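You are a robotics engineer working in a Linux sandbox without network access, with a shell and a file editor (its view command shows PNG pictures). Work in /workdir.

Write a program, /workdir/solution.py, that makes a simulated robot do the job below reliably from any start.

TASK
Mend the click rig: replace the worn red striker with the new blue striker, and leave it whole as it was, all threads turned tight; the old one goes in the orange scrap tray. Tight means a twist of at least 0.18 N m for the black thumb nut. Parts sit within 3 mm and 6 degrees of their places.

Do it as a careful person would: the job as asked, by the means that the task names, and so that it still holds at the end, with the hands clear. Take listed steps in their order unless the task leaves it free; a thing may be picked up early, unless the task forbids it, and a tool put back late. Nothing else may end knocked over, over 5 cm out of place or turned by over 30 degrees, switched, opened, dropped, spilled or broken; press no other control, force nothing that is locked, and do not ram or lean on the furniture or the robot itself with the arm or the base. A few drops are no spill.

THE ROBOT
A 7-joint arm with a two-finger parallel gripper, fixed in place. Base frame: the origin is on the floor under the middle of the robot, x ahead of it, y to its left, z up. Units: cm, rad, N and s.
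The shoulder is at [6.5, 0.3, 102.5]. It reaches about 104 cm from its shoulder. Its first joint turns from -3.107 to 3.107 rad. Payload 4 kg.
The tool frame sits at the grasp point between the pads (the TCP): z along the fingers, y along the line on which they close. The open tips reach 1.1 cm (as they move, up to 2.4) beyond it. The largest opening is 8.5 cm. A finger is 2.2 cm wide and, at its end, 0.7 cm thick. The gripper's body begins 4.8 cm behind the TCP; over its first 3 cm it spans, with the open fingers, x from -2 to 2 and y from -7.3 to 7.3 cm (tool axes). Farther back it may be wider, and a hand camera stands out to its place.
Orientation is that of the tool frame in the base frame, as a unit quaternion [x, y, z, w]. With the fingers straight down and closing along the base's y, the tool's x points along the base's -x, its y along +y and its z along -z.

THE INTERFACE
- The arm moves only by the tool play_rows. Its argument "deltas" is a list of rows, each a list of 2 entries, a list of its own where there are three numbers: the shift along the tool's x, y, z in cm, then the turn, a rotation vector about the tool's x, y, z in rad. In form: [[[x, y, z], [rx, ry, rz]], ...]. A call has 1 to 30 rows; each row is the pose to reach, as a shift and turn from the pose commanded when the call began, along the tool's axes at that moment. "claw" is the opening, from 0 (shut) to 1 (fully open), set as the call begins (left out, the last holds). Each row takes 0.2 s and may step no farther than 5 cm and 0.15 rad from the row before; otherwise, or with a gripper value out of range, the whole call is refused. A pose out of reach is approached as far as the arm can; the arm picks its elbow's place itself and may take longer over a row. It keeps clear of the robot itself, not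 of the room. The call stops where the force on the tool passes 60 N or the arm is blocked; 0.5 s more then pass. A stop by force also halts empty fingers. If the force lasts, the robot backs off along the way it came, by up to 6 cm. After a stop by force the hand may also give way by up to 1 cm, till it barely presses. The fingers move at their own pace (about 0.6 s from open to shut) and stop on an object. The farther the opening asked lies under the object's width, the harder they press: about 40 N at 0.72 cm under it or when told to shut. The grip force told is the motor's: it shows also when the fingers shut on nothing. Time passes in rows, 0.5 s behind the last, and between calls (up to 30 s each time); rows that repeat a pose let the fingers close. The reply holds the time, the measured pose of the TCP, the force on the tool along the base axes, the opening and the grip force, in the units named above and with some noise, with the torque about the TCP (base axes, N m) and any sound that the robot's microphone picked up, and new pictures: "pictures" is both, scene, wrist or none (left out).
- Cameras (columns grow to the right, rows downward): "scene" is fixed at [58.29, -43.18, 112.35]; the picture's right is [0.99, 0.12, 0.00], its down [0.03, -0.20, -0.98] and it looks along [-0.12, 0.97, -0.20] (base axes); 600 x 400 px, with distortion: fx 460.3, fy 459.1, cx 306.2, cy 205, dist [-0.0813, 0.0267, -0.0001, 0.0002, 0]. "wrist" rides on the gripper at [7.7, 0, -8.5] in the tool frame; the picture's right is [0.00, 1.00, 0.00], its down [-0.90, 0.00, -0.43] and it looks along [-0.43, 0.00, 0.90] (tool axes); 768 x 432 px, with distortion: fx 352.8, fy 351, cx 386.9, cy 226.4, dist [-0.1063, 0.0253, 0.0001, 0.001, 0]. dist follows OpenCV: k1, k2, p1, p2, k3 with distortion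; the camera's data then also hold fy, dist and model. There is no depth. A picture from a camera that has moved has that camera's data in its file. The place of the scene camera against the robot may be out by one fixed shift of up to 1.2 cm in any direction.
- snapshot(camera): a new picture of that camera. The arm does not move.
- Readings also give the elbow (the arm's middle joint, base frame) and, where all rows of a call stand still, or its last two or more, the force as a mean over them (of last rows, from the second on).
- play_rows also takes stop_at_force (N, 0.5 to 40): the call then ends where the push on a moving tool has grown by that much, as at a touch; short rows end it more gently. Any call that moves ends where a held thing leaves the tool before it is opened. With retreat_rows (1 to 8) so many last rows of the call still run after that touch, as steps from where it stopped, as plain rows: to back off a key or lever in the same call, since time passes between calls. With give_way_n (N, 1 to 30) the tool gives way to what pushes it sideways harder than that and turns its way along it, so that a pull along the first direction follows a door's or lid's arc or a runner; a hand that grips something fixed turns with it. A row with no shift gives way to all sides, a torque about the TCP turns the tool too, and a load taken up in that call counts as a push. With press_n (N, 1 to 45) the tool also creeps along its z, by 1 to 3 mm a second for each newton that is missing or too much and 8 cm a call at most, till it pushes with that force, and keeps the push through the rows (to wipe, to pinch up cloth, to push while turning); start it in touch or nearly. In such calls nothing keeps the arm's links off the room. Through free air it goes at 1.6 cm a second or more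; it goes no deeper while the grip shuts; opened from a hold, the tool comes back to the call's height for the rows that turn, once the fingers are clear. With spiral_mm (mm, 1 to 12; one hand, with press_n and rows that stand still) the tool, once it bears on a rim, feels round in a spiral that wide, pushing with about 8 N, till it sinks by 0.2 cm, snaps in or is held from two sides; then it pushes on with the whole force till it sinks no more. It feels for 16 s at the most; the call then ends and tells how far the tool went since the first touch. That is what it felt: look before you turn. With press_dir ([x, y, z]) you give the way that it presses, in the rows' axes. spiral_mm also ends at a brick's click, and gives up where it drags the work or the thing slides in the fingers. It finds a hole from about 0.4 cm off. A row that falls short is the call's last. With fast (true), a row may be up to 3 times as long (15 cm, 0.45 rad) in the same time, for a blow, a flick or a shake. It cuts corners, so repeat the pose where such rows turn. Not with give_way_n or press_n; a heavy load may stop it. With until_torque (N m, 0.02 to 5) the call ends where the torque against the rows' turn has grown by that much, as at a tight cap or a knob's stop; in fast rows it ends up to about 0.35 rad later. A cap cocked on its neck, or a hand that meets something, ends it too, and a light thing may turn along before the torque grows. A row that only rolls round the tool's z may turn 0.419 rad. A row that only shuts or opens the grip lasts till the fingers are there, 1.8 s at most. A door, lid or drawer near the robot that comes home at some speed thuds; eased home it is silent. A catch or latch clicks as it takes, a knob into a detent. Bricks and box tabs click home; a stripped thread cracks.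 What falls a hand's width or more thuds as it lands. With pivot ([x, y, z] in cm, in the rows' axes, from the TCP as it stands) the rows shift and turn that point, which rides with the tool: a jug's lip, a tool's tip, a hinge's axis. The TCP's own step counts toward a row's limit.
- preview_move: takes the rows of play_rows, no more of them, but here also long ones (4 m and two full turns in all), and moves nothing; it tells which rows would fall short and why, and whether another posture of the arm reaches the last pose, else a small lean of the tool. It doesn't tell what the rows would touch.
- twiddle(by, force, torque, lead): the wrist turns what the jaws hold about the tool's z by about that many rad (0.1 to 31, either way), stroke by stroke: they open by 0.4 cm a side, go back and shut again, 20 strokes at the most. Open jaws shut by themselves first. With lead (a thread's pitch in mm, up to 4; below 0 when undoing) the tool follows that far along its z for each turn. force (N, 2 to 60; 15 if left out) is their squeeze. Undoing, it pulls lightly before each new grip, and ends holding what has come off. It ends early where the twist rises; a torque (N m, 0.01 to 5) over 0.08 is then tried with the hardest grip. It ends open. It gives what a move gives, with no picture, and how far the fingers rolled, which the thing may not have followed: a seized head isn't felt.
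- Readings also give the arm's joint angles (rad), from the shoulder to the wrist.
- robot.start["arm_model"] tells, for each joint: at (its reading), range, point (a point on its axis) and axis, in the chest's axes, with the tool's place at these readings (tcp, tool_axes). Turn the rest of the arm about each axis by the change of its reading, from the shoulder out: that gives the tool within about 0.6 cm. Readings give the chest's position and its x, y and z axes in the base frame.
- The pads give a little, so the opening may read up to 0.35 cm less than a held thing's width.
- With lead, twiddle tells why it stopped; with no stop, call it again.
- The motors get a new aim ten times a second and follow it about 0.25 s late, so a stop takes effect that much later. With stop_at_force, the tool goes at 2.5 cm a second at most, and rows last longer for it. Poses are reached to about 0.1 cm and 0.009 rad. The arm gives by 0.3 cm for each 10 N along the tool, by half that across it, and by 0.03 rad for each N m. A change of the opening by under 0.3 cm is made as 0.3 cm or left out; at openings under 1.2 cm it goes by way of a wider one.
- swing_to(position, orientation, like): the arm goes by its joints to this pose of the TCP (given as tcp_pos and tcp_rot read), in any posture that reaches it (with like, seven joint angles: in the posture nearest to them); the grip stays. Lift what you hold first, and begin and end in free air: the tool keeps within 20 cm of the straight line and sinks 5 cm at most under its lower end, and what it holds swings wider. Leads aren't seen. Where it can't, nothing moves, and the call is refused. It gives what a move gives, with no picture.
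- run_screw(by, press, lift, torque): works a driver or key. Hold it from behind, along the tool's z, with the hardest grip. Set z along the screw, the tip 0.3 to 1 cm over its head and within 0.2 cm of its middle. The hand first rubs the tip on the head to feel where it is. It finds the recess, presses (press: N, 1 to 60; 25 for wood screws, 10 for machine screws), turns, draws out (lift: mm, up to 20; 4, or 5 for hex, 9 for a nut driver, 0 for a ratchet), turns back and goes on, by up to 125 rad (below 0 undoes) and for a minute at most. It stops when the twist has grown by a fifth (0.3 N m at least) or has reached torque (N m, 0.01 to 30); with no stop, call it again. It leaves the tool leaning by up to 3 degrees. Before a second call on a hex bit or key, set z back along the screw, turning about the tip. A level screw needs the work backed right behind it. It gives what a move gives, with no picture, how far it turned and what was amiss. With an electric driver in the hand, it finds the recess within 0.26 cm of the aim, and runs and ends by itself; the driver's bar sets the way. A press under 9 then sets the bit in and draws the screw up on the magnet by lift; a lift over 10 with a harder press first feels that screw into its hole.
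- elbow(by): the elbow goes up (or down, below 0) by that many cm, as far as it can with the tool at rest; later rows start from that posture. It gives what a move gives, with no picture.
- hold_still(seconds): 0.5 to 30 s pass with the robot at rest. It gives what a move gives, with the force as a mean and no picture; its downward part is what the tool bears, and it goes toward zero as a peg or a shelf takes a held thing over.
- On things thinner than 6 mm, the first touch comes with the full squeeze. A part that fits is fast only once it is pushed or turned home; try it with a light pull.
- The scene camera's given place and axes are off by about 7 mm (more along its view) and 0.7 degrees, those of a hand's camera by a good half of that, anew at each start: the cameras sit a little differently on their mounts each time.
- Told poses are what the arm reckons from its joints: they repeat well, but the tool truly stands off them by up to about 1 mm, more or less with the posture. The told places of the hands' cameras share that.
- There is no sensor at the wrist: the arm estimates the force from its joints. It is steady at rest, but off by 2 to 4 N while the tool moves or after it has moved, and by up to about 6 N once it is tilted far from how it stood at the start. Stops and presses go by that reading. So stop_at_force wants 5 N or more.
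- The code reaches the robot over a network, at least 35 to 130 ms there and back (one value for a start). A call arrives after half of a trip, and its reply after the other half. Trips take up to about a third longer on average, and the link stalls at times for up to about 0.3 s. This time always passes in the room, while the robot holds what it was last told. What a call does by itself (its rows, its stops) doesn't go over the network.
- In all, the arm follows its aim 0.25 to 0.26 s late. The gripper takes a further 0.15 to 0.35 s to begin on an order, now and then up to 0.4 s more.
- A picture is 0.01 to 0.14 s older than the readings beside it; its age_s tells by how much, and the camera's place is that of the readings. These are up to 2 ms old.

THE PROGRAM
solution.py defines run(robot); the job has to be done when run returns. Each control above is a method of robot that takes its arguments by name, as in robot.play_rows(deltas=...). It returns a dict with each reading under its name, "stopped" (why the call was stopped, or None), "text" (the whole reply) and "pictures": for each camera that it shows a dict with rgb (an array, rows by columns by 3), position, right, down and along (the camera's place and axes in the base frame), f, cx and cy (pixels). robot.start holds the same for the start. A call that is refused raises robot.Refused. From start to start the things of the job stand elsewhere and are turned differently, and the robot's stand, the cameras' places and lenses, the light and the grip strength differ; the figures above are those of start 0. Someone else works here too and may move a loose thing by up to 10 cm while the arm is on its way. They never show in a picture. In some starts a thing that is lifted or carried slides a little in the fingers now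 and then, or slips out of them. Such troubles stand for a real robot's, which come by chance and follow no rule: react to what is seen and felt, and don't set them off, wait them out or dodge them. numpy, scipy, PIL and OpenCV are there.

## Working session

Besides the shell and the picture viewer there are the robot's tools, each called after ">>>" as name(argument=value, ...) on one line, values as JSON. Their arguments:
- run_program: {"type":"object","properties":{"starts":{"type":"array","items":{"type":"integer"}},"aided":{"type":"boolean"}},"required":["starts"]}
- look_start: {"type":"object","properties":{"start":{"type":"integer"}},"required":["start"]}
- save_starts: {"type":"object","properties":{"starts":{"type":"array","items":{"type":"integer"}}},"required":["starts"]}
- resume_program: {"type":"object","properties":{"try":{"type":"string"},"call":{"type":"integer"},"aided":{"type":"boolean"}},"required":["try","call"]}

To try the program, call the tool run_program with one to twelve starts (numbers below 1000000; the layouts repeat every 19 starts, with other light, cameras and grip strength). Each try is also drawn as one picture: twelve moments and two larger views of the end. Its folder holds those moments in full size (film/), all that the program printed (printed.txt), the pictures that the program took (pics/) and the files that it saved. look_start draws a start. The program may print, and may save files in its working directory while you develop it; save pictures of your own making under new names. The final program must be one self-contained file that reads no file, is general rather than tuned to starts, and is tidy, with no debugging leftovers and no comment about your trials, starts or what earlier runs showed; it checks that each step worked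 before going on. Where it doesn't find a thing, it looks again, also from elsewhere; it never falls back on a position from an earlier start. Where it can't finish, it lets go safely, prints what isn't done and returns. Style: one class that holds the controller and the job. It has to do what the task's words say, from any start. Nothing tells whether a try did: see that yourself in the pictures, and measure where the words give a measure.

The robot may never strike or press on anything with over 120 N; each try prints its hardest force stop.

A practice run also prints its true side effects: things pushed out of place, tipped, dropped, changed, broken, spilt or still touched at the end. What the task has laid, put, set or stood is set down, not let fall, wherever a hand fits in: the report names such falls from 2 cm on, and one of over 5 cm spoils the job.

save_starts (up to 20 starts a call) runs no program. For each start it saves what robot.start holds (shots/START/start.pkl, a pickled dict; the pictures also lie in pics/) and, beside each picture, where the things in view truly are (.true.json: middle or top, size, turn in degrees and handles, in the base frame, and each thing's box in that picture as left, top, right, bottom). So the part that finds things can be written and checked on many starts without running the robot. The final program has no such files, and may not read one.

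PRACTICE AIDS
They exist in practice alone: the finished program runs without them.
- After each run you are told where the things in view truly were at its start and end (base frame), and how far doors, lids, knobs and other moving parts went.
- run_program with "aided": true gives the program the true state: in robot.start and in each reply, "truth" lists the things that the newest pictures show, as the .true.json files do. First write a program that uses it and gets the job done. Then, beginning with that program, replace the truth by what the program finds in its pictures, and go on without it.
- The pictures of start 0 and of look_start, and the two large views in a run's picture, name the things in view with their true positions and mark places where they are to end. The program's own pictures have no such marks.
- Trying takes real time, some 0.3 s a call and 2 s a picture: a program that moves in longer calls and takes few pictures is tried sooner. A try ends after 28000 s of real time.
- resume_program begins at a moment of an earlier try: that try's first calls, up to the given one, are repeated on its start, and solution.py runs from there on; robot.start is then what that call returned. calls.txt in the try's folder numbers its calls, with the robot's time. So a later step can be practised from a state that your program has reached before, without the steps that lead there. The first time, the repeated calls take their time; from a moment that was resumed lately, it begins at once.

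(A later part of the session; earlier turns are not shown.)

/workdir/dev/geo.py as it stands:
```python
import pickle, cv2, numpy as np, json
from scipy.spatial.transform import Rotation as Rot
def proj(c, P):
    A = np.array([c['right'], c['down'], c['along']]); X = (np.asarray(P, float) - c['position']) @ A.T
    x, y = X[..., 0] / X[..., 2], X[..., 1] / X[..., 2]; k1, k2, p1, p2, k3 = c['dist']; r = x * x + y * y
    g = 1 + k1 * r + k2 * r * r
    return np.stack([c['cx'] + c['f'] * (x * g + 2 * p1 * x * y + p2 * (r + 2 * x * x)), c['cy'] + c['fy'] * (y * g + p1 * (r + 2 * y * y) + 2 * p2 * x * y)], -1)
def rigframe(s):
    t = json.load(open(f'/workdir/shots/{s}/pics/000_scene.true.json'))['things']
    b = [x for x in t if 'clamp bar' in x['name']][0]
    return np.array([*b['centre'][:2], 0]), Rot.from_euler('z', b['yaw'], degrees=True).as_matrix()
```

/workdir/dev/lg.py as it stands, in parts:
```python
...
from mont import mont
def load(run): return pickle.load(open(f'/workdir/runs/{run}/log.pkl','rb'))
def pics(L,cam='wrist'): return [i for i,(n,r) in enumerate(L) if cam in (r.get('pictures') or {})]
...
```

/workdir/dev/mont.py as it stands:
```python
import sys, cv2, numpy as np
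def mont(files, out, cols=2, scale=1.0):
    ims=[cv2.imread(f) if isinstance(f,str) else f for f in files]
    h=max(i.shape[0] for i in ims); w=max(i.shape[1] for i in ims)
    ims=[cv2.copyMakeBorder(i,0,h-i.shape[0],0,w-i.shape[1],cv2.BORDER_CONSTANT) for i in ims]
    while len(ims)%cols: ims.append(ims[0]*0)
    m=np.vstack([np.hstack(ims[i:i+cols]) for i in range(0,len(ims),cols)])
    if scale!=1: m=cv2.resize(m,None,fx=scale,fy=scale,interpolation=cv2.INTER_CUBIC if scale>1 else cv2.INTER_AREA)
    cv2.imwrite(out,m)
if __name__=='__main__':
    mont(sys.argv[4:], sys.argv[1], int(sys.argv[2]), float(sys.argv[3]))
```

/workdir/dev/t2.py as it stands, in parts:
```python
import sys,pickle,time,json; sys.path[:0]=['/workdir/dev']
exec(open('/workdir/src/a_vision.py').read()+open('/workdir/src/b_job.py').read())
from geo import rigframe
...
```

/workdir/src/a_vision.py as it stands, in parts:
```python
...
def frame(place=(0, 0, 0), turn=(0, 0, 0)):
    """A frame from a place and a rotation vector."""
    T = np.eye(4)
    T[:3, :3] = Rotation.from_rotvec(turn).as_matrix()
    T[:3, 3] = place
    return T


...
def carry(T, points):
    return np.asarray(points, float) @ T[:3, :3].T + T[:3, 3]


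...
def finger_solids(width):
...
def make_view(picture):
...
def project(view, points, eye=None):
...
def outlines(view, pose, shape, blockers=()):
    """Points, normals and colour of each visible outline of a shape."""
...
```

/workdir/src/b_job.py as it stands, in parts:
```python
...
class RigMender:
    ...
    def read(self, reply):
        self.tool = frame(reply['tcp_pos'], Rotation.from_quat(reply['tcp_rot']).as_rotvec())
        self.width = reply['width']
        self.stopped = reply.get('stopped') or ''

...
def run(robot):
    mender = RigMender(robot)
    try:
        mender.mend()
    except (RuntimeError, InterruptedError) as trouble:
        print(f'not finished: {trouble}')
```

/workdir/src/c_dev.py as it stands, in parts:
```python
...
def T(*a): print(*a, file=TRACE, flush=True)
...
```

```bash
cd /workdir && f=runs/011_start122/trace.txt; n=$(grep -n 'seat thumb' $f | head -1 | cut -d: -f1); sed -n "$((n-16)),$((n+48))p" $f | grep -v -e snap | cut -c1-250
```

```text
    match thumb nut [ 17.95 -11.43   0.  ] y0.0 err [ 0.04 -0.03 -0.04] tilt 0
--- pick thumb nut
[274] play_ t=828.8 [ 20.   -11.5   23.98] y-0.0 w=4.4 Fz=-1.5 claw=0.52 
[275] swing t=829.9 [ 17.9  -11.48  22.71] y0.1 w=4.4 Fz=-1.9  
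[276] play_ t=832.5 [ 17.96 -11.44   6.21] y-0.0 w=4.4 Fz=0.0  
      fit m1.00 n50
    match thumb nut [ 17.94 -11.45   0.  ] y0.0 err [ 0.03 -0.04 -0.04] tilt 0
[278] play_ t=833.9 [ 17.9  -11.45   5.45] y0.1 w=4.4 Fz=-1.0  
[279] play_ t=836.2 [ 17.94 -11.45   2.69] y-0.0 w=4.4 Fz=-1.2 stop_at_force=10.00 
[280] play_ t=838.2 [ 17.94 -11.44   2.71] y-0.0 w=2.8 Fz=-1.1 claw=0.00 
      fit m0.53 n21
    grip [-0.    0.    2.69] p-0.0 err [ 0.03 -0.04 -0.02] tilt 0 seen [ 0.2  -0.02  2.53] p-0.9
[282] play_ t=839.8 [ 17.89 -11.45   3.71] y-0.0 w=2.8 Fz=-2.3 stop_at_force=20.00 
[283] play_ t=842.0 [ 17.9  -11.45  22.76] y-0.0 w=2.8 Fz=-3.0  
--- seat thumb nut
[284] swing t=844.5 [-8.86  0.05 22.72] y0.1 w=2.8 Fz=-0.7  
[285] play_ t=845.5 [-8.78  0.   21.42] y-0.0 w=2.8 Fz=-2.3  
      fit m1.00 n39
    grip [-0.    0.    2.69] p-0.0 err [ 0.04 -0.05 -0.01] tilt 0 seen [-0.11 -0.02  2.85] p0.5
[287] play_ t=847.7 [-8.44  0.   19.81] y0.1 w=2.8 Fz=-1.1  
[288] play_ t=849.9 [-8.45  0.01 18.89] y0.1 w=2.8 Fz=0.0 stop_at_force=6.00 stopped in row 8 TOUCH
[289] play_ t=855.5 [-8.81 -0.   18.06] y-0.0 w=2.8 Fz=0.0 press_n=10.00 spiral_mm=3.00 the tool went since the first touch: [-0.27, 0.23, -0.84] | stopped in row 3: it sank and bears again, or is held from two sides; the commanded pose is now the me
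      fit m0.95 n36
    grip [-0.31 -0.    3.01] p1.4 err [-0.36 -0.05 -0.29] tilt 0 seen [-0.07 -0.    2.9 ] p1.4
[291] play_ t=858.2 [-8.83 -0.02 21.26] y-0.0 w=2.8 Fz=-3.1  
      fit m1.00 n39
    grip [-0.27  0.02  3.07] p2.2 err [-0.28 -0.01 -0.35] tilt 0 seen [-0.09  0.    2.88] p1.9
[293] play_ t=860.2 [-8.4   0.04 19.85] y-0.0 w=2.8 Fz=-1.2  
[294] play_ t=862.4 [-8.4   0.02 18.9 ] y-0.0 w=2.8 Fz=0.6 stop_at_force=6.00 stopped in row 8 TOUCH
[295] play_ t=870.6 [-8.76 -0.02 18.04] y-0.0 w=2.8 Fz=-0.3 press_n=10.00 spiral_mm=4.00 the tool went since the first touch: [-0.31, 0.23, -0.85] | stopped in row 3: it sank and bears again, or is held from two sides; the commanded pose is now the m
      fit m0.95 n38
    grip [-0.27  0.02  3.07] p2.2 err [-0.33 -0.08 -0.36] tilt 0 seen [-0.1  -0.    2.92] p2.0
[297] play_ t=873.3 [-8.77 -0.   21.31] y-0.0 w=2.8 Fz=-2.9  
      fit m1.00 n40
    grip [-0.27  0.02  3.07] p2.2 err [-0.34 -0.06 -0.39] tilt 0 seen [-0.09 -0.01  2.93] p2.0
[299] play_ t=875.3 [-8.44  0.06 19.88] y-0.0 w=2.8 Fz=-0.8  
[300] play_ t=877.6 [-8.4   0.05 18.91] y-0.0 w=2.8 Fz=-0.5 stop_at_force=6.00 stopped in row 8 TOUCH
[301] play_ t=882.7 [-8.8  -0.   18.03] y-0.0 w=2.8 Fz=-0.5 press_n=10.00 spiral_mm=5.00 the tool went since the first touch: [-0.3, 0.23, -0.85] | stopped in row 3: it sank and bears again, or is held from two sides; the commanded pose is now the me
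      fit m0.93 n37
    grip [-0.27  0.02  3.07] p2.2 err [-0.35 -0.08 -0.37] tilt 0 seen [-0.09  0.    2.89] p1.9
[303] play_ t=885.5 [-8.82  0.06 21.29] y-0.0 w=2.8 Fz=-2.3  
!!! seat: the thumb nut would not go on its seat
--- regroup 
[304] play_ t=887.7 [-8.81  0.02 24.32] y-0.0 w=2.8 Fz=-2.7  
--- park thumb nut
[305] swing t=890.2 [ 18.45 -11.56  22.73] y-0.0 w=2.77 Fz=-1.2  
[306] play_ t=891.2 [ 18.41 -11.51  22.71] y-0.0 w=2.77 Fz=-1.2  
[308] swing t=892.1 [ 18.4  -11.52  22.71] y-0.0 w=2.77 Fz=-1.2  
[309] play_ t=894.7 [ 18.4  -11.49   5.55] y-0.0 w=2.77 Fz=0.4  
      fit m0.97 n38
    grip [-0.27  0.02  3.07] p2.2 err [-0.38 -0.04 -0.45] tilt 0 seen [-0.09 -0.    2.89] p1.9
[311] play_ t=896.3 [ 18.38 -11.51   4.22] y-0.0 w=2.77 Fz=-0.1 stop_at_force=10.00 
[312] play_ t=899.3 [ 18.35 -11.44   2.7 ] y0.1 w=2.77 Fz=1.0 stop_at_force=6.00 stopped in row 12 TOUCH
--- release 
[313] play_ t=900.5 [ 18.35 -11.44   2.69] y0.1 w=4.45 Fz=0.7 claw=0.52 
```

```bash
cd /workdir && f=runs/011_start128/trace.txt; n=$(grep -n 'seat buffer' $f | head -1 | cut -d: -f1); sed -n "$((n-12)),$((n+24))p" $f | grep -v -e snap | cut -c1-250; echo; f=runs/011_start109/trace.txt; n=$(grep -n '!!!' $f | head -1 | cut -d: -f1); sed -n "$((n-10)),$((n+16))p" $f | grep -v -e snap | cut -c1-250; python3 -c "
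import pickle; L,c=pickle.load(open('runs/011_start109/log.pkl','rb'))
r=[x for x in L if x[0]=='snapshot'][0][2]; print({k:v for k,v in r['pictures']['wrist'].items() if k!='rgb'})"
```

```text
[211] play_ t=712.8 [-12.94 -16.61   6.19] y-0.1 w=3.45 Fz=1.7  
      fit m1.00 n49
    match buffer [-12.94 -16.5    0.  ] y-0.0 err [0.04 0.05 0.  ] tilt 0
[213] play_ t=714.1 [-12.93 -16.53   5.34] y-0.1 w=3.45 Fz=1.8  
[214] play_ t=716.4 [-12.96 -16.5    2.66] y-0.1 w=3.45 Fz=1.9 stop_at_force=10.00 
[215] play_ t=717.6 [-12.96 -16.49   2.67] y-0.1 w=1.35 Fz=1.8 claw=0.15 
      fit m1.00 n31
    grip [0.01 0.   2.66] p-0.2 err [-0.06  0.07  0.01] tilt 0 seen [0.13 0.02 2.68] p0.1
[217] play_ t=719.1 [-12.94 -16.52   3.67] y-0.1 w=1.35 Fz=-0.7 stop_at_force=20.00 
[218] play_ t=721.2 [-12.99 -16.54  22.77] y-0.1 w=1.35 Fz=-1.9  
--- seat buffer
[219] swing t=723.4 [-1.57  0.06 22.73] y-0.1 w=1.35 Fz=-0.7  
[220] play_ t=725.0 [-1.64  0.   15.84] y-0.1 w=1.35 Fz=2.7  
      fit m1.00 n31
    grip [0.01 0.   2.66] p-0.2 err [-0.07  0.04 -0.02] tilt 0 seen [0.13 0.   2.67] p0.2
[222] play_ t=727.1 [-1.67 -0.01 13.98] y-0.1 w=1.35 Fz=2.4  
[223] play_ t=729.9 [-1.61  0.01 12.13] y-0.1 w=1.45 Fz=4.3 stop_at_force=6.00 
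      fit m0.18 n6
    grip [0.01 0.   2.66] p-0.2 err [ 1.16 -0.04 -0.73] tilt 50 seen None
[225] play_ t=732.6 [-1.61 -0.01 15.22] y-0.1 w=1.45 Fz=-1.7  
      fit m0.12 n4
    grip [0.01 0.   2.66] p-0.2 err [ 1.16  0.04 -0.64] tilt 50 seen None
[227] play_ t=734.6 [-1.61 -0.04 13.95] y-0.1 w=1.45 Fz=1.4  
[228] play_ t=737.2 [-1.61  0.01 12.13] y-0.1 w=1.45 Fz=4.9 stop_at_force=6.00 
      fit m0.18 n6
    grip [0.01 0.   2.66] p-0.2 err [ 1.06  0.06 -0.73] tilt 50 seen None
[230] play_ t=739.9 [-1.59  0.02 15.2 ] y-0.1 w=1.45 Fz=-2.7  
      fit m0.12 n4
    grip [0.01 0.   2.66] p-0.2 err [ 1.08 -0.03 -0.66] tilt 50 seen None
[232] play_ t=741.8 [-1.64 -0.02 13.96] y-0.1 w=1.45 Fz=0.6  

--- pick thumb nut
[276] play_ t=812.2 [ 20.  -11.5  24. ] y-0.0 w=4.39 Fz=-0.5 claw=0.52 
[277] swing t=813.3 [ 17.93 -11.48  22.7 ] y-0.0 w=4.39 Fz=0.7  
[278] play_ t=815.8 [ 17.95 -11.5    6.24] y-0.0 w=4.39 Fz=0.8  
      fit m1.00 n50
    match thumb nut [ 18.01 -11.48   0.  ] y-0.0 err [-0.07  0.03 -0.01] tilt 0
[280] play_ t=817.2 [ 17.97 -11.51   5.44] y-0.0 w=4.39 Fz=0.8  
[281] play_ t=819.6 [ 17.98 -11.48   2.76] y-0.0 w=4.39 Fz=1.0 stop_at_force=10.00 
[282] play_ t=821.5 [ 17.98 -11.47   2.77] y-0.0 w=0.0 Fz=1.2 claw=0.00 
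!!! pick: the fingers missed the thumb nut
--- regroup 
[283] play_ t=822.8 [ 17.98 -11.47   2.77] y-0.0 w=3.41 Fz=1.1 claw=0.40 
[284] play_ t=824.4 [ 17.97 -11.5    4.73] y-0.0 w=3.41 Fz=-2.2  
--- find thumb nut
[285] play_ t=826.4 [ 18.   -11.46  22.77] y-0.0 w=3.41 Fz=0.1  
[286] swing t=827.4 [ 20.03 -11.48  24.02] y-0.0 w=3.41 Fz=0.2  
[287] play_ t=828.4 [ 20.01 -11.47  24.02] y-0.0 w=3.41 Fz=0.2  
      fit m0.00 n0
    match thumb nut None
      fit m0.00 n0
    match thumb nut None
      fit m1.00 n26
    match thumb nut [22.88 -4.88  0.  ] y-0.0 err [-0.13  0.05 -0.01] tilt 0
--- pick thumb nut
[289] play_ t=829.7 [ 20.01 -11.47  24.02] y-0.0 w=4.39 Fz=0.0 claw=0.52 
{'position': array([ 53.03, -20.94, 112.34]), 'right': array([-1.0e+00, -4.5e-03,  8.0e-04]), 'down': array([-0.0037,  0.902 ,  0.4317]), 'along': array([-0.0028,  0.4317, -0.902 ]), 'f': 352.8, 'cx': 386.9, 'cy': 226.4, 'fy': 351.0, 'dist': array([-1.063e-01,  2.530e-02,  1.000e-04,  1.000e-03,  0.000e+00]), 'model': 'radial', 'age_s': 0.023}
```

```bash
cd /workdir && cat > dev/L.py <<'E'
import sys,pickle,time,json; sys.path[:0]=['/workdir/dev']
exec(open('/workdir/src/a_vision.py').read()+open('/workdir/src/b_job.py').read())
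from geo import rigframe
from mont import mont
np.set_printoptions(precision=2, suppress=True, linewidth=170)
def rig(s):
    o,Q=rigframe(s%19); T=np.eye(4); T[:3,:3]=Q; T[:3,3]=o+[0,0,75]; return T
class Log:
    def __init__(s,run):
        s.L,s.cal=pickle.load(open(f'/workdir/runs/{run}/log.pkl','rb')); s.start=int(run.split('start')[1]); s.true=rig(s.start)
        s.rig,s.mount=s.cal if s.cal else (s.true,np.eye(4)); s.snaps=[i for i,x in enumerate(s.L) if x[0]=='snapshot']
    def state(s,i):
        while s.L[i][0]=='snapshot': i-=1
        r=s.L[i][2]; return frame(r['tcp_pos'],Rotation.from_quat(r['tcp_rot']).as_rotvec()),r['width']
    def view(s,i,mount=None):
        v=make_view(s.L[i][2]['pictures']['wrist']); v.eye=v.told@(s.mount if mount is None else mount); v.tool,v.width=s.state(i)
        v.hand=[carry(v.tool,x) for x in finger_solids(v.width)]; v.truth=s.L[i][2].get('truth',[]); return v
    def im(s,i,crop=None,k=1,cam=None):
        p=s.L[i][2]['pictures']; a=p[cam or next(iter(p))]['rgb'][:,:,::-1].copy()
        if crop: a=a[crop[1]:crop[3],crop[0]:crop[2]]
        a=cv2.resize(a,None,fx=k,fy=k,interpolation=cv2.INTER_CUBIC); cv2.putText(a,f'{s.start}:{i}',(3,16),0,0.6,(0,0,255),2); return a
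def draw(v,items,k=2,crop=None,label=None):
    im=cv2.resize(np.clip(v.rgb[:,:,::-1],0,255).astype(np.uint8),None,fx=k,fy=k,interpolation=cv2.INTER_CUBIC)
    for pose,shape in items:
        for p,n,c in outlines(v,pose,shape):
            for u in project(v,carry(pose,p)): cv2.circle(im,(int((u[0]+.5)*k),int((u[1]+.5)*k)),1,(255,0,255),-1)
    if crop: im=im[crop[1]*k:crop[3]*k,crop[0]*k:crop[2]*k].copy()
    if label is not None: cv2.putText(im,str(label),(3,16),0,0.6,(0,0,255),2)
    return im
E
cat > /tmp/m.py <<'E'
exec(open('/workdir/dev/L.py').read())
a=Log('011_start128'); b=Log('011_start122')
c=(300,150,480,340)
mont([a.im(i,c,2.4) for i in (216,221,224,226)]+[b.im(i,c,2.4) for i in (277,281,286,290)],'v/a.png',4)
E
python3 /tmp/m.py; for s in 100 104 109 115 118 122 128; do echo $s; grep -E '^    grip|--- (pick|seat|park)' runs/011_start$s/trace.txt | awk '/---/{n=$0;next}{print n, $0}' | python3 -c "
import sys,re
for l in sys.stdin:
    m=re.search(r'err \[(.*?)\] tilt (\d+)',l)
    if m:
        e=[float(x) for x in m[1].split()]
        if max(map(abs,e))>0.25 or int(m[2])>1: print('  ',' '.join(l.split())[4:130])
" | head -8; done
```

```text
100
104
   seat buffer grip [-0.02 0. 2.67] p-0.2 err [-0.11 -0.01 -0.27] tilt 0 seen [ 0. -0. 2.6] p0.4
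109
   pick thumb nut grip [0. 0. 2.69] p-0.2 err [-0.07 0. 0.43] tilt 1 seen [ 0.05 -0.03 3.05] p0.6
   park thumb nut grip [0. 0. 2.69] p-0.2 err [-0.02 0.03 0.38] tilt 1 seen [-0.03 0. 3.12] p0.8
   seat thumb nut grip [-0.38 0.01 3.15] p1.6 err [-0.46 -0.01 -0.36] tilt 0 seen [-0.14 0. 2.94] p1.4
   seat thumb nut grip [-0.43 0. 3.21] p2.5 err [-0.57 0.03 -0.51] tilt 0 seen [-0.12 0.02 2.96] p1.9
   seat thumb nut grip [-0.43 0. 3.21] p2.5 err [-0.56 0.02 -0.41] tilt 0 seen [-0.13 0. 2.97] p2.3
   seat thumb nut grip [-0.42 0. 3.24] p3.4 err [-0.52 0.01 -0.52] tilt 0 seen [-0.12 0.01 2.96] p2.7
   seat thumb nut grip [-0.42 0. 3.24] p3.4 err [-0.55 0.01 -0.47] tilt 0 seen [-0.15 0. 2.94] p2.9
   park thumb nut grip [-0.42 0. 3.24] p3.4 err [-0.54 0.08 -0.48] tilt 0 seen [-0.15 0.01 2.94] p2.8
115
118
122
   park clamp bar grip [-2. 0. 2.49] p-0.0 err [0.05 0.01 0.25] tilt 2 seen [-1.94 -0.01 2.73] p1.8
   seat thumb nut grip [-0.31 -0. 3.01] p1.4 err [-0.36 -0.05 -0.29] tilt 0 seen [-0.07 -0. 2.9 ] p1.4
   seat thumb nut grip [-0.27 0.02 3.07] p2.2 err [-0.28 -0.01 -0.35] tilt 0 seen [-0.09 0. 2.88] p1.9
   seat thumb nut grip [-0.27 0.02 3.07] p2.2 err [-0.33 -0.08 -0.36] tilt 0 seen [-0.1 -0. 2.92] p2.0
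   seat thumb nut grip [-0.27 0.02 3.07] p2.2 err [-0.34 -0.06 -0.39] tilt 0 seen [-0.09 -0.01 2.93] p2.0
   seat thumb nut grip [-0.27 0.02 3.07] p2.2 err [-0.35 -0.08 -0.37] tilt 0 seen [-0.09 0. 2.89] p1.9
   park thumb nut grip [-0.27 0.02 3.07] p2.2 err [-0.38 -0.04 -0.45] tilt 0 seen [-0.09 -0. 2.89] p1.9
   seat thumb nut grip [-0.39 0.01 3.13] p1.8 err [-0.43 -0.07 -0.38] tilt 0 seen [-0.16 -0.01 2.97] p1.3
128
   park thumb nut grip [-0.02 0. 2.71] p0.2 err [-0.02 0.03 0.26] tilt 1 seen [-0.05 -0. 3. ] p1.3
   seat buffer grip [0.01 0. 2.66] p-0.2 err [ 1.16 -0.04 -0.73] tilt 50 seen None
   seat buffer grip [0.01 0. 2.66] p-0.2 err [ 1.16 0.04 -0.64] tilt 50 seen None
   seat buffer grip [0.01 0. 2.66] p-0.2 err [ 1.06 0.06 -0.73] tilt 50 seen None
   seat buffer grip [0.01 0. 2.66] p-0.2 err [ 1.08 -0.03 -0.66] tilt 50 seen None
   seat buffer grip [0.01 0. 2.66] p-0.2 err [ 1.12 0.05 -0.74] tilt 50 seen None
   park buffer grip [0.01 0. 2.66] p-0.2 err [ 1.14 -0.01 -0.71] tilt 50 seen None
```

View /workdir/v/a.png

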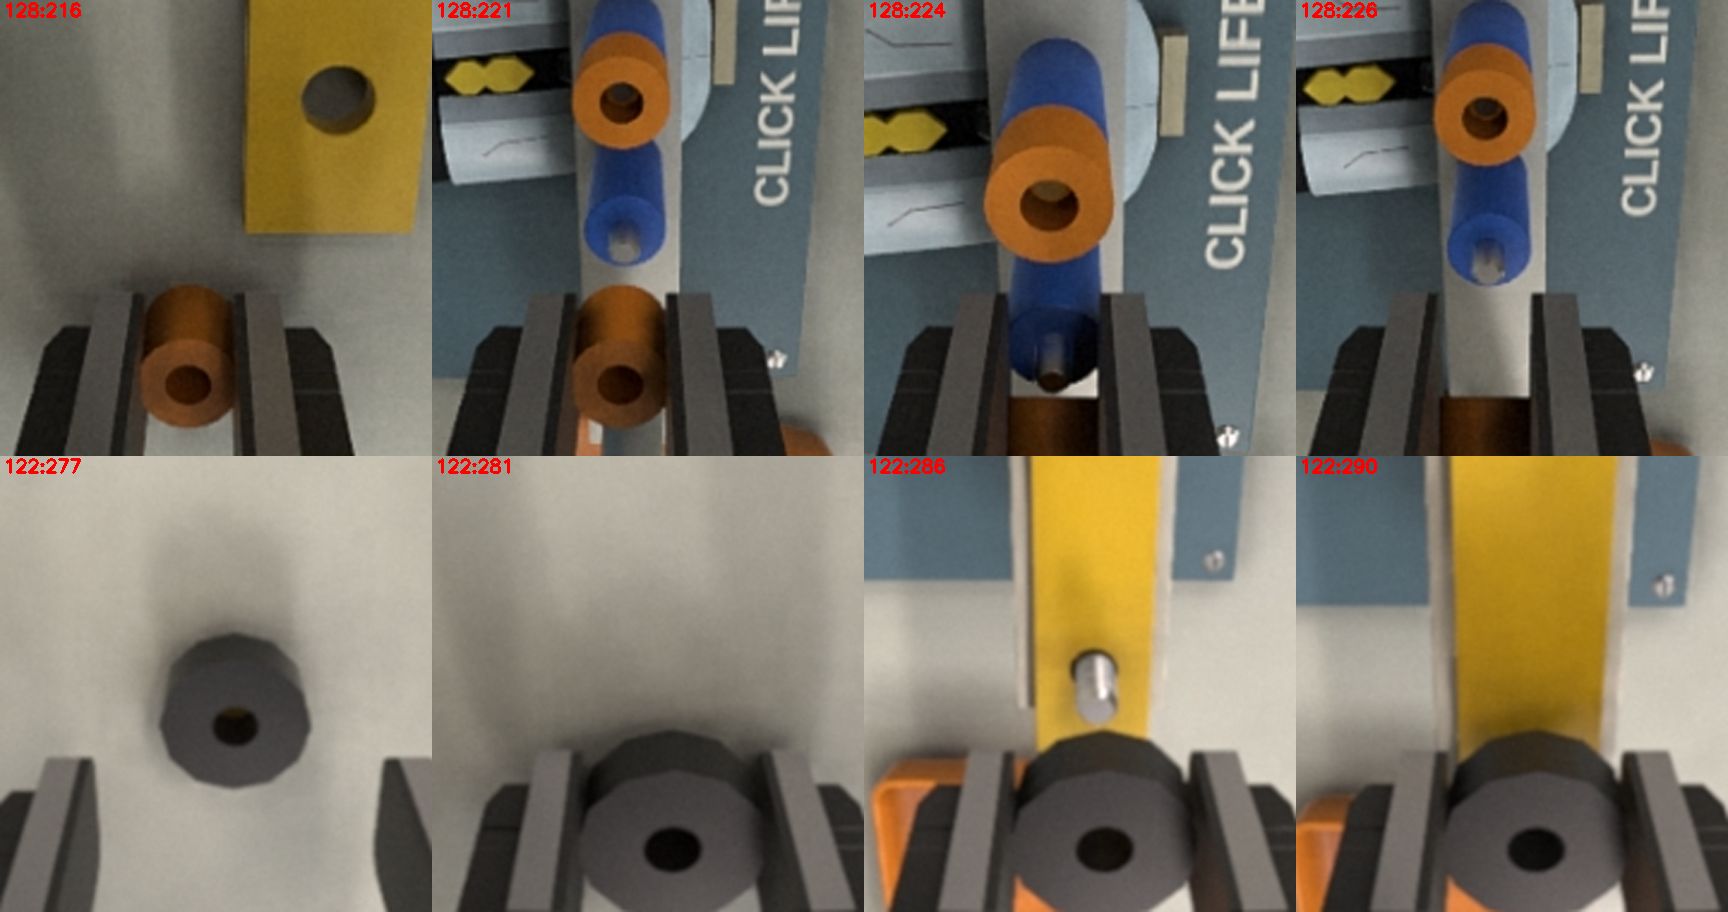

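```bash
cd /workdir; ls; ls src dev runs | head -80; cat src/a_vision.py
```

```text
__pycache__
dev
pics
runs
shots
solution.py
src
start0
v
dev:
L.py
base.py
build.sh
e1.py
e2.py
e3.py
e4.py
e5.py
e6.py
ev.sh
fix.pkl
geo.py
lg.py
mont.py
t1.py
t2.py
tv.py
vis.py

runs:
002_start1
003_start1
004_start1
005_start1
006_start1
006_start17
006_start4
007_start1
007_start14
007_start4
008_start11
008_start2
008_start8
011_start100
011_start104
011_start105
011_start109
011_start115
011_start118
011_start122
011_start128

src:
a_vision.py
b_job.py
c_dev.py
"""Mend the click rig: strip it down, swap the red striker for the spare, and build it up again.

Units are cm, rad, N and s. Poses are 4 x 4 frames in the robot's base frame. The rig's frame
lies on the table under the middle of the clamp bar, x along the bar, y towards the plate's back.
"""
from itertools import combinations, product
from types import SimpleNamespace

import cv2
import numpy as np
from scipy.optimize import least_squares
from scipy.spatial.transform import Rotation


# ---------------------------------------------------------------- frames

def frame(place=(0, 0, 0), turn=(0, 0, 0)):
    """A frame from a place and a rotation vector."""
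    T = np.eye(4)
    T[:3, :3] = Rotation.from_rotvec(turn).as_matrix()
    T[:3, 3] = place
    return T


def nudge(six):
    return frame(six[:3], six[3:6])


def spin(angle):
    return frame(turn=(0, 0, angle))


def pitch(angle):
    return frame(turn=(0, angle, 0))


def inv(T):
    return np.linalg.inv(T)


def carry(T, points):
    return np.asarray(points, float) @ T[:3, :3].T + T[:3, 3]


def rotvec(T):
    return Rotation.from_matrix(T[:3, :3]).as_rotvec()


def heading(T):
    return np.arctan2(T[1, 0], T[0, 0])


def wrap(angle, period=2 * np.pi):
    return (angle + period / 2) % period - period / 2


def moved(T, shift):
    """T shifted along the base axes."""
    return frame(shift) @ T


def raised(T, height):
    return moved(T, (0, 0, height))


def apart(A, B):
    return np.linalg.norm(A[:3, 3] - B[:3, 3])


DOWN = frame(turn=(np.pi, 0, 0))


# ---------------------------------------------------------------- shapes
# A shape lists convex point sets with their colours, the foremost first.
# None marks a piece that only hides others; a 'hole' hides nothing.

def box(x, y, z):
    return np.array(list(product(x, y, z)), float)


def drum(radius, z, x=0.0):
    turn = np.linspace(0, 2 * np.pi, 40, endpoint=False)
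    return np.array([(x + radius * np.cos(t), radius * np.sin(t), h) for h in z for t in turn])


def placed(T, shape):
    return [(carry(T, solid), colour) for solid, colour in shape]


def striker_shape(colour):
    return [(drum(0.3, (5.7, 6.6)), None), (drum(0.77, (2.2, 5.7)), colour), (drum(0.3, (0, 2.2)), None)]


def holes(height):
    return [(drum(0.47, [height], x), 'hole') for x in (-STUD_X, STUD_X)]


STUD_X, STRIKER_X = 8.8, 1.6
STRIKER_Z, BUFFER_Z, BLOCK_Z, BAR_Z, NUT_Z, RIG_TOP = 4.1, 9.8, 11.4, 14.0, 14.62, 16.2
BAR_TOP, SPARE_Z, TRAY_FLOOR = 14.6, 0.7, 0.4

NUT = [(drum(1.355, (0.35, 1.56)), 'black')]
BAR = holes(0.6) + [(box((-10.76, 10.76), (-1.18, 1.18), (0, 0.6)), 'yellow')]
BLOCK = holes(2.6) + [(box((-10.1, 10.1), (-1.6, 1.6), [2.6]), 'white'),
                      (box((-10.1, 10.1), (-1.6, 1.6), (0, 2.6)), None)]
BUFFER = [(drum(0.35, [1.4]), 'hole'), (drum(0.79, (0, 1.4)), 'orange')]
TRAY = [(box((-5.86, 5.86), (-4.37, 4.37), (0, 2.42)), 'orange')]
RIG = (placed(frame((-STUD_X, 0, NUT_Z)), NUT) + placed(frame((STUD_X, 0, NUT_Z)), NUT)
       + placed(frame((0, 0, BAR_Z)), BAR[2:]) + placed(frame((0, 0, BLOCK_Z)), BLOCK[3:])
       + [(box((-10.2, 10.2), (-1.3, 1.3), (1, BLOCK_Z)), None), (box((-12, 12), (-5.5, 13.5), (0, 1)), 'slate')])


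def finger_reach(width):
    """How far the finger tips stand beyond the TCP at this opening."""
    return 2.4 + 5.7 * (np.sqrt(1 - (width / 11.4 - 0.104) ** 2) - 0.9946)


def finger_solids(width):
    tip, solids = finger_reach(width), []
    for side in (-1, 1):
        y = side * (width / 2 + np.array([0, 0.8, 1.5, 2.7]))
        solids.append(np.r_[box((-1.15, 1.15), y[:2], [tip]), box((-1.15, 1.15), y[[0, 2]], (tip - 1.2, tip - 4))])
        solids.append(np.r_[box((-1.5, 1.5), y[[0, 3]], [tip - 3.7]), box((-2, 2), (y[0], side * 7.3), [-4.8])])
    return solids


# ---------------------------------------------------------------- pictures

def balanced(rgb):
    """The picture scaled so that its lighter greys, mostly the table, come out neutral and equally bright."""
    pixels = rgb[::4, ::4].reshape(-1, 3)
    greys = pixels[np.ptp(pixels, axis=1) <= 0.25 * pixels.max(1)]
    if len(greys) < 50:
        return rgb
    level = greys.sum(1)
    low, high = np.percentile(level, (55, 85))
    return rgb * (170 / np.maximum(greys[(level >= low) & (level <= high)].mean(0), 20))


def make_view(picture):
    eye = np.eye(4)
    axes = np.array([picture['right'], picture['down'], picture['along']], float).T
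    eye[:3, :3] = Rotation.from_matrix(axes).as_matrix()
    eye[:3, 3] = picture['position']
    lens = np.array([[picture['f'], 0, picture['cx']], [0, picture.get('fy', picture['f']), picture['cy']], [0, 0, 1]])
    rgb = balanced(cv2.GaussianBlur(picture['rgb'].astype(np.float32), (0, 0), 0.6))
    return SimpleNamespace(rgb=rgb, told=eye, eye=eye, lens=lens, hand=[],
                           dist=np.array(picture.get('dist', np.zeros(5)), float))


def project(view, points, eye=None):
    eye = view.eye if eye is None else eye
    local = (np.asarray(points, float) - eye[:3, 3]) @ eye[:3, :3]
    depth = np.maximum(local[..., 2], 0.5)
    x, y = local[..., 0] / depth, local[..., 1] / depth
    k1, k2, p1, p2, k3 = view.dist
    r = np.minimum(x * x + y * y, 2.5)
    gain = 1 + r * (k1 + r * (k2 + r * k3))
    u = x * gain + 2 * p1 * x * y + p2 * (r + 2 * x * x)
    v = y * gain + 2 * p2 * x * y + p1 * (r + 2 * y * y)
    return np.stack([u * view.lens[0, 0] + view.lens[0, 2], v * view.lens[1, 1] + view.lens[1, 2]], -1)


def on_level(view, pixels, z):
    """Where the rays of these pixels meet the level plane at height z."""
    flat = cv2.undistortPoints(np.asarray(pixels, float).reshape(-1, 1, 2), view.lens, view.dist)[:, 0]
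    rays = np.c_[flat, np.ones(len(flat))] @ view.eye[:3, :3].T
    return view.eye[:3, 3] + rays * ((z - view.eye[2, 3]) / np.minimum(rays[:, 2], -1e-3))[:, None]


def sample(image, pixels):
    grid = pixels.reshape(len(pixels), -1, 2).astype(np.float32)
    values = cv2.remap(image, grid[..., 0], grid[..., 1], cv2.INTER_LINEAR, borderMode=cv2.BORDER_REPLICATE)
    return values.reshape(pixels.shape[:-1] + image.shape[2:])


def ramp(value, low, high):
    return np.clip((value - low) / (high - low), 0, 1)


def likeness(rgb, colour):
    """How well balanced pixels fit a colour's name, from 0 to 1."""
    r, g, b = rgb[..., 0], rgb[..., 1], rgb[..., 2]
    top = np.maximum(np.maximum(r, g), b) + 6
    warm, hue = ramp((r - b) / top, 0.4, 0.58), (g - b) / np.maximum(r - b, 1)
    if colour == 'yellow':
        return warm * ramp(hue, 0.56, 0.66)
    if colour == 'orange':
        return warm * ramp(hue, 0.13, 0.22) * ramp(hue, 0.62, 0.53)
    if colour == 'red':
        return warm * ramp(hue, 0.2, 0.1)
    if colour == 'blue':
        return ramp((b - r) / top, 0.4, 0.55) * ramp((b - g) / top, 0.28, 0.4)
    if colour == 'slate':
        return ramp((b - r) / top, 0.1, 0.22) * ramp((b - g) / top, 0.36, 0.27) * ramp(top, 190, 160)
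    return ramp(top, 110, 80) * ramp((top - np.minimum(np.minimum(r, g), b)) / top, 0.5, 0.35)


def covered(view, solids, margin=3):
    """Mask of the pixels behind these convex solids (base frame)."""
    mask = np.zeros(view.rgb.shape[:2], np.uint8)
    for solid in solids:
        ends = np.linspace(0, 1, 5)[:, None, None, None]
        dense = (solid[:, None] * ends + solid[None] * (1 - ends)).reshape(-1, 3) if len(solid) < 20 else solid
        pixels = np.clip(project(view, dense), -3000, 3000).astype(np.int32)
        cv2.fillConvexPoly(mask, cv2.convexHull(pixels), 1)
    return cv2.dilate(mask, np.ones((2 * margin + 1,) * 2, np.uint8)) > 0


def patches(mask, least, most=40):
    """The pixels (column, row) of each connected patch of a mask, the largest first."""
    count, labels, stats, _ = cv2.connectedComponentsWithStats(mask.astype(np.uint8))
    order = [k for k in 1 + np.argsort(-stats[1:, 4]) if stats[k, 4] >= least]
    return [np.argwhere(labels == k)[:, ::-1] for k in order[:most]]


def colour_patches(view, colour, least=20):
    return patches((likeness(view.rgb, colour) > 0.5) & ~covered(view, view.hand), least)


def span(points):
    """Middle, heading and length of a longish cloud of points on a level."""
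    middle = points.mean(0)
    axis = np.linalg.svd(points[:, :2] - middle[:2], full_matrices=False)[2][0]
    along = (points[:, :2] - middle[:2]) @ axis
    middle[:2] += axis * (along.max() + along.min()) / 2
    return middle, np.arctan2(axis[1], axis[0]), np.ptp(along)


def outline(view, pose, solid, hidden, spacing=4.0):
    """Visible points on a convex solid's outline (in its own frame), and their outward normals."""
    local = carry(inv(view.eye) @ pose, solid)
    flat = view.lens[0, 0] * local[:, :2] / np.maximum(local[:, 2:], 0.5)
    ring = cv2.convexHull(flat.astype(np.float32), returnPoints=False)[:, 0]
    ring = np.r_[ring, ring[0]]
    run = np.r_[0, np.cumsum(np.linalg.norm(np.diff(flat[ring], axis=0), axis=1))]
    at = np.linspace(0, run[-1], int(np.clip(run[-1] / spacing, 16, 240)), endpoint=False)
    points, ahead = (np.stack([np.interp(a, run, solid[ring, k]) for k in range(3)], 1) for a in (at, at + 0.2))
    pixels = project(view, carry(pose, points))
    along = project(view, carry(pose, ahead)) - pixels
    normals = along[:, ::-1] * (1, -1) / np.maximum(np.linalg.norm(along, axis=1), 1e-9)[:, None]
    keep = np.all((pixels > 3) & (pixels < np.array(hidden.shape[::-1]) - 4), axis=1)
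    keep[keep] = ~hidden[pixels[keep, 1].astype(int), pixels[keep, 0].astype(int)]
    return points[keep], normals[keep]


def outlines(view, pose, shape, blockers=()):
    """Points, normals and colour of each visible outline of a shape."""
    hidden, found = covered(view, list(view.hand) + list(blockers)), []
    for solid, colour in shape:
        if colour:
            found.append((*outline(view, pose, solid, hidden), colour))
        if colour != 'hole':
            hidden = hidden | covered(view, [carry(pose, solid)])
    return [entry for entry in found if len(entry[0])]


def edge_strength(inner, outer, colour):
    """How strongly two colours, from either side of an outline, speak for a thing's edge."""
    if colour == 'hole':
        return ramp((outer - inner).mean(-1), 0, 40)
    step = ramp(np.linalg.norm(outer - inner, axis=-1), 3, 40)
    if colour == 'white':
        return step * ramp((inner - outer).mean(-1), -12, 4)
    return step * likeness(inner, colour) * (1 - 0.9 * likeness(outer, colour))


def find_edges(view, pixels, normals, colour, reach):
    """Offsets along the normals to the thing's edge, finer than a pixel, and their weights."""
    t = np.arange(-reach - 2.5, reach + 2.6, 0.5)
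    line = pixels[:, None] + t[None, :, None] * normals[:, None]
    side = normals[:, None, ::-1] * (1, -1)
    colours = (sample(view.rgb, line - side) + sample(view.rgb, line) + sample(view.rgb, line + side)) / 3
    strength = edge_strength(colours[:, :-10], colours[:, 10:], colour)
    slope = np.linalg.norm(colours[:, 7:-3] - colours[:, 3:-7], axis=-1)
    best = np.argmax(strength * np.sqrt(slope) * (1 - 0.3 * np.abs(t[5:-5]) / reach), axis=1)
    rows = np.arange(len(pixels))
    window = colours[rows[:, None], best[:, None] + np.arange(11)]
    step = window[:, -1] - window[:, 0]
    share = np.einsum('ntc,nc->nt', window - window[:, :1], step) / np.maximum((step ** 2).sum(1), 1)[:, None]
    return t[best + 10] - 0.5 * (np.clip(share, -0.2, 1.2).sum(1) - 0.5), strength[rows, best]


def fit(views, pose, shape, freedom, blockers=(), mount_freedom=(0,) * 6, reaches=(8, 4, 2.5)):
    """Refine a thing's pose on its outlines in the views.

    freedom: how far the pose may be out (three shifts, three turns, in its own frame).
    mount_freedom: the same for the camera on its mount, which is then fitted too.
    reaches: how many pixels to either side an edge is sought, round by round.
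    """
    sigma = np.r_[freedom, mount_freedom].astype(float)
    free, x, eyes = sigma > 0, np.zeros(12), [view.eye for view in views]
    views = [SimpleNamespace(**vars(view)) for view in views]

    def misfit(values):
        y = np.zeros(12)
        y[free] = values
        at, fix = pose @ nudge(y), nudge(y[6:])
        return np.concatenate([((project(views[k], carry(at, points), eyes[k] @ fix) - goal) * normals).sum(1)
                               for k, points, normals, goal, _ in marks])

    for reach in reaches:
        at, marks = pose @ nudge(x), []
        for k, view in enumerate(views):
            view.eye = eyes[k] @ nudge(x[6:])
            for points, normals, colour in outlines(view, at, shape, blockers):
                pixels = project(view, carry(at, points))
                offset, weight = find_edges(view, pixels, normals, colour, reach)
                marks.append((k, points, normals, pixels + offset[:, None] * normals, weight))
        if not marks:
            return SimpleNamespace(pose=pose, mount=np.eye(4), match=0.0, count=0)
        weight, scale = np.concatenate([mark[4] for mark in marks]), reach / 4
        for _ in range(4):
            trust = np.sqrt(weight / (1 + (misfit(x[free]) / scale) ** 2))
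            x[free] = least_squares(lambda v: np.r_[trust * misfit(v), v / sigma[free]], x[free],
                                    x_scale=sigma[free], method='lm', max_nfev=40).x
    good = (np.abs(misfit(x[free])) < 1.2) & (weight > 0.2)
    return SimpleNamespace(pose=pose @ nudge(x), mount=nudge(x[6:]), match=good.mean(), count=good.sum())


def spot_rig(view):
    """The rig's rough pose from one picture: the yellow bar's length gives its distance, the plate its back."""
    best, eye = None, view.eye[:3, 3]
    for patch in colour_patches(view, 'yellow', 60)[:5]:
        middle, yaw, length = span(on_level(view, patch, eye[2] - 1))
        middle = eye + (middle - eye) * 22 / length
        if np.hypot(*middle[:2]) > 130:
            continue
        for turn in (yaw, yaw + np.pi):
            guess = frame(middle - (0, 0, BAR_TOP), (0, 0, turn))
            found = fit([view], guess, RIG, (4, 4, 4, 0, 0, 0.15), reaches=(24, 12, 6, 3))
            if found.match > 0.62 and found.count > 60 and (best is None or found.match > best.match):
                best = found
    return best


def dark_spots(view, level):
    """Places on a level where the picture shows a small dark spot, such as a hole."""
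    grey = view.rgb.mean(-1)
    size = int(1.8 * view.lens[0, 0] / (view.eye[2, 3] - level)) | 1
    around = cv2.morphologyEx(grey, cv2.MORPH_CLOSE, np.ones((size, size), np.uint8))
    mask = (around > 140) & (grey < 0.68 * around) & ~covered(view, view.hand)
    spots = [on_level(view, patch, level) for patch in patches(mask, 12, 150)]
    return [spot.mean(0) for spot in spots if 0.4 < span(spot)[2] < 1.5]


def is_bare(view, points, blockers):
    """Whether these points of the table are mostly in sight and all of one plain grey."""
    pixels = np.rint(project(view, points)).astype(int)
    hidden = covered(view, list(view.hand) + list(blockers))
    pixels = pixels[np.all((pixels >= 0) & (pixels < hidden.shape[::-1]), axis=1)]
    pixels = pixels[~hidden[pixels[:, 1], pixels[:, 0]]]
    if len(pixels) < len(points) / 2:
        return False
    colours = view.rgb[pixels[:, 1], pixels[:, 0]]
    plain = (np.ptp(colours, axis=1) < 35) & (colours.mean(1) > 0.6 * np.median(colours))
    return np.median(colours) > 100 and plain.mean() > 0.985
```

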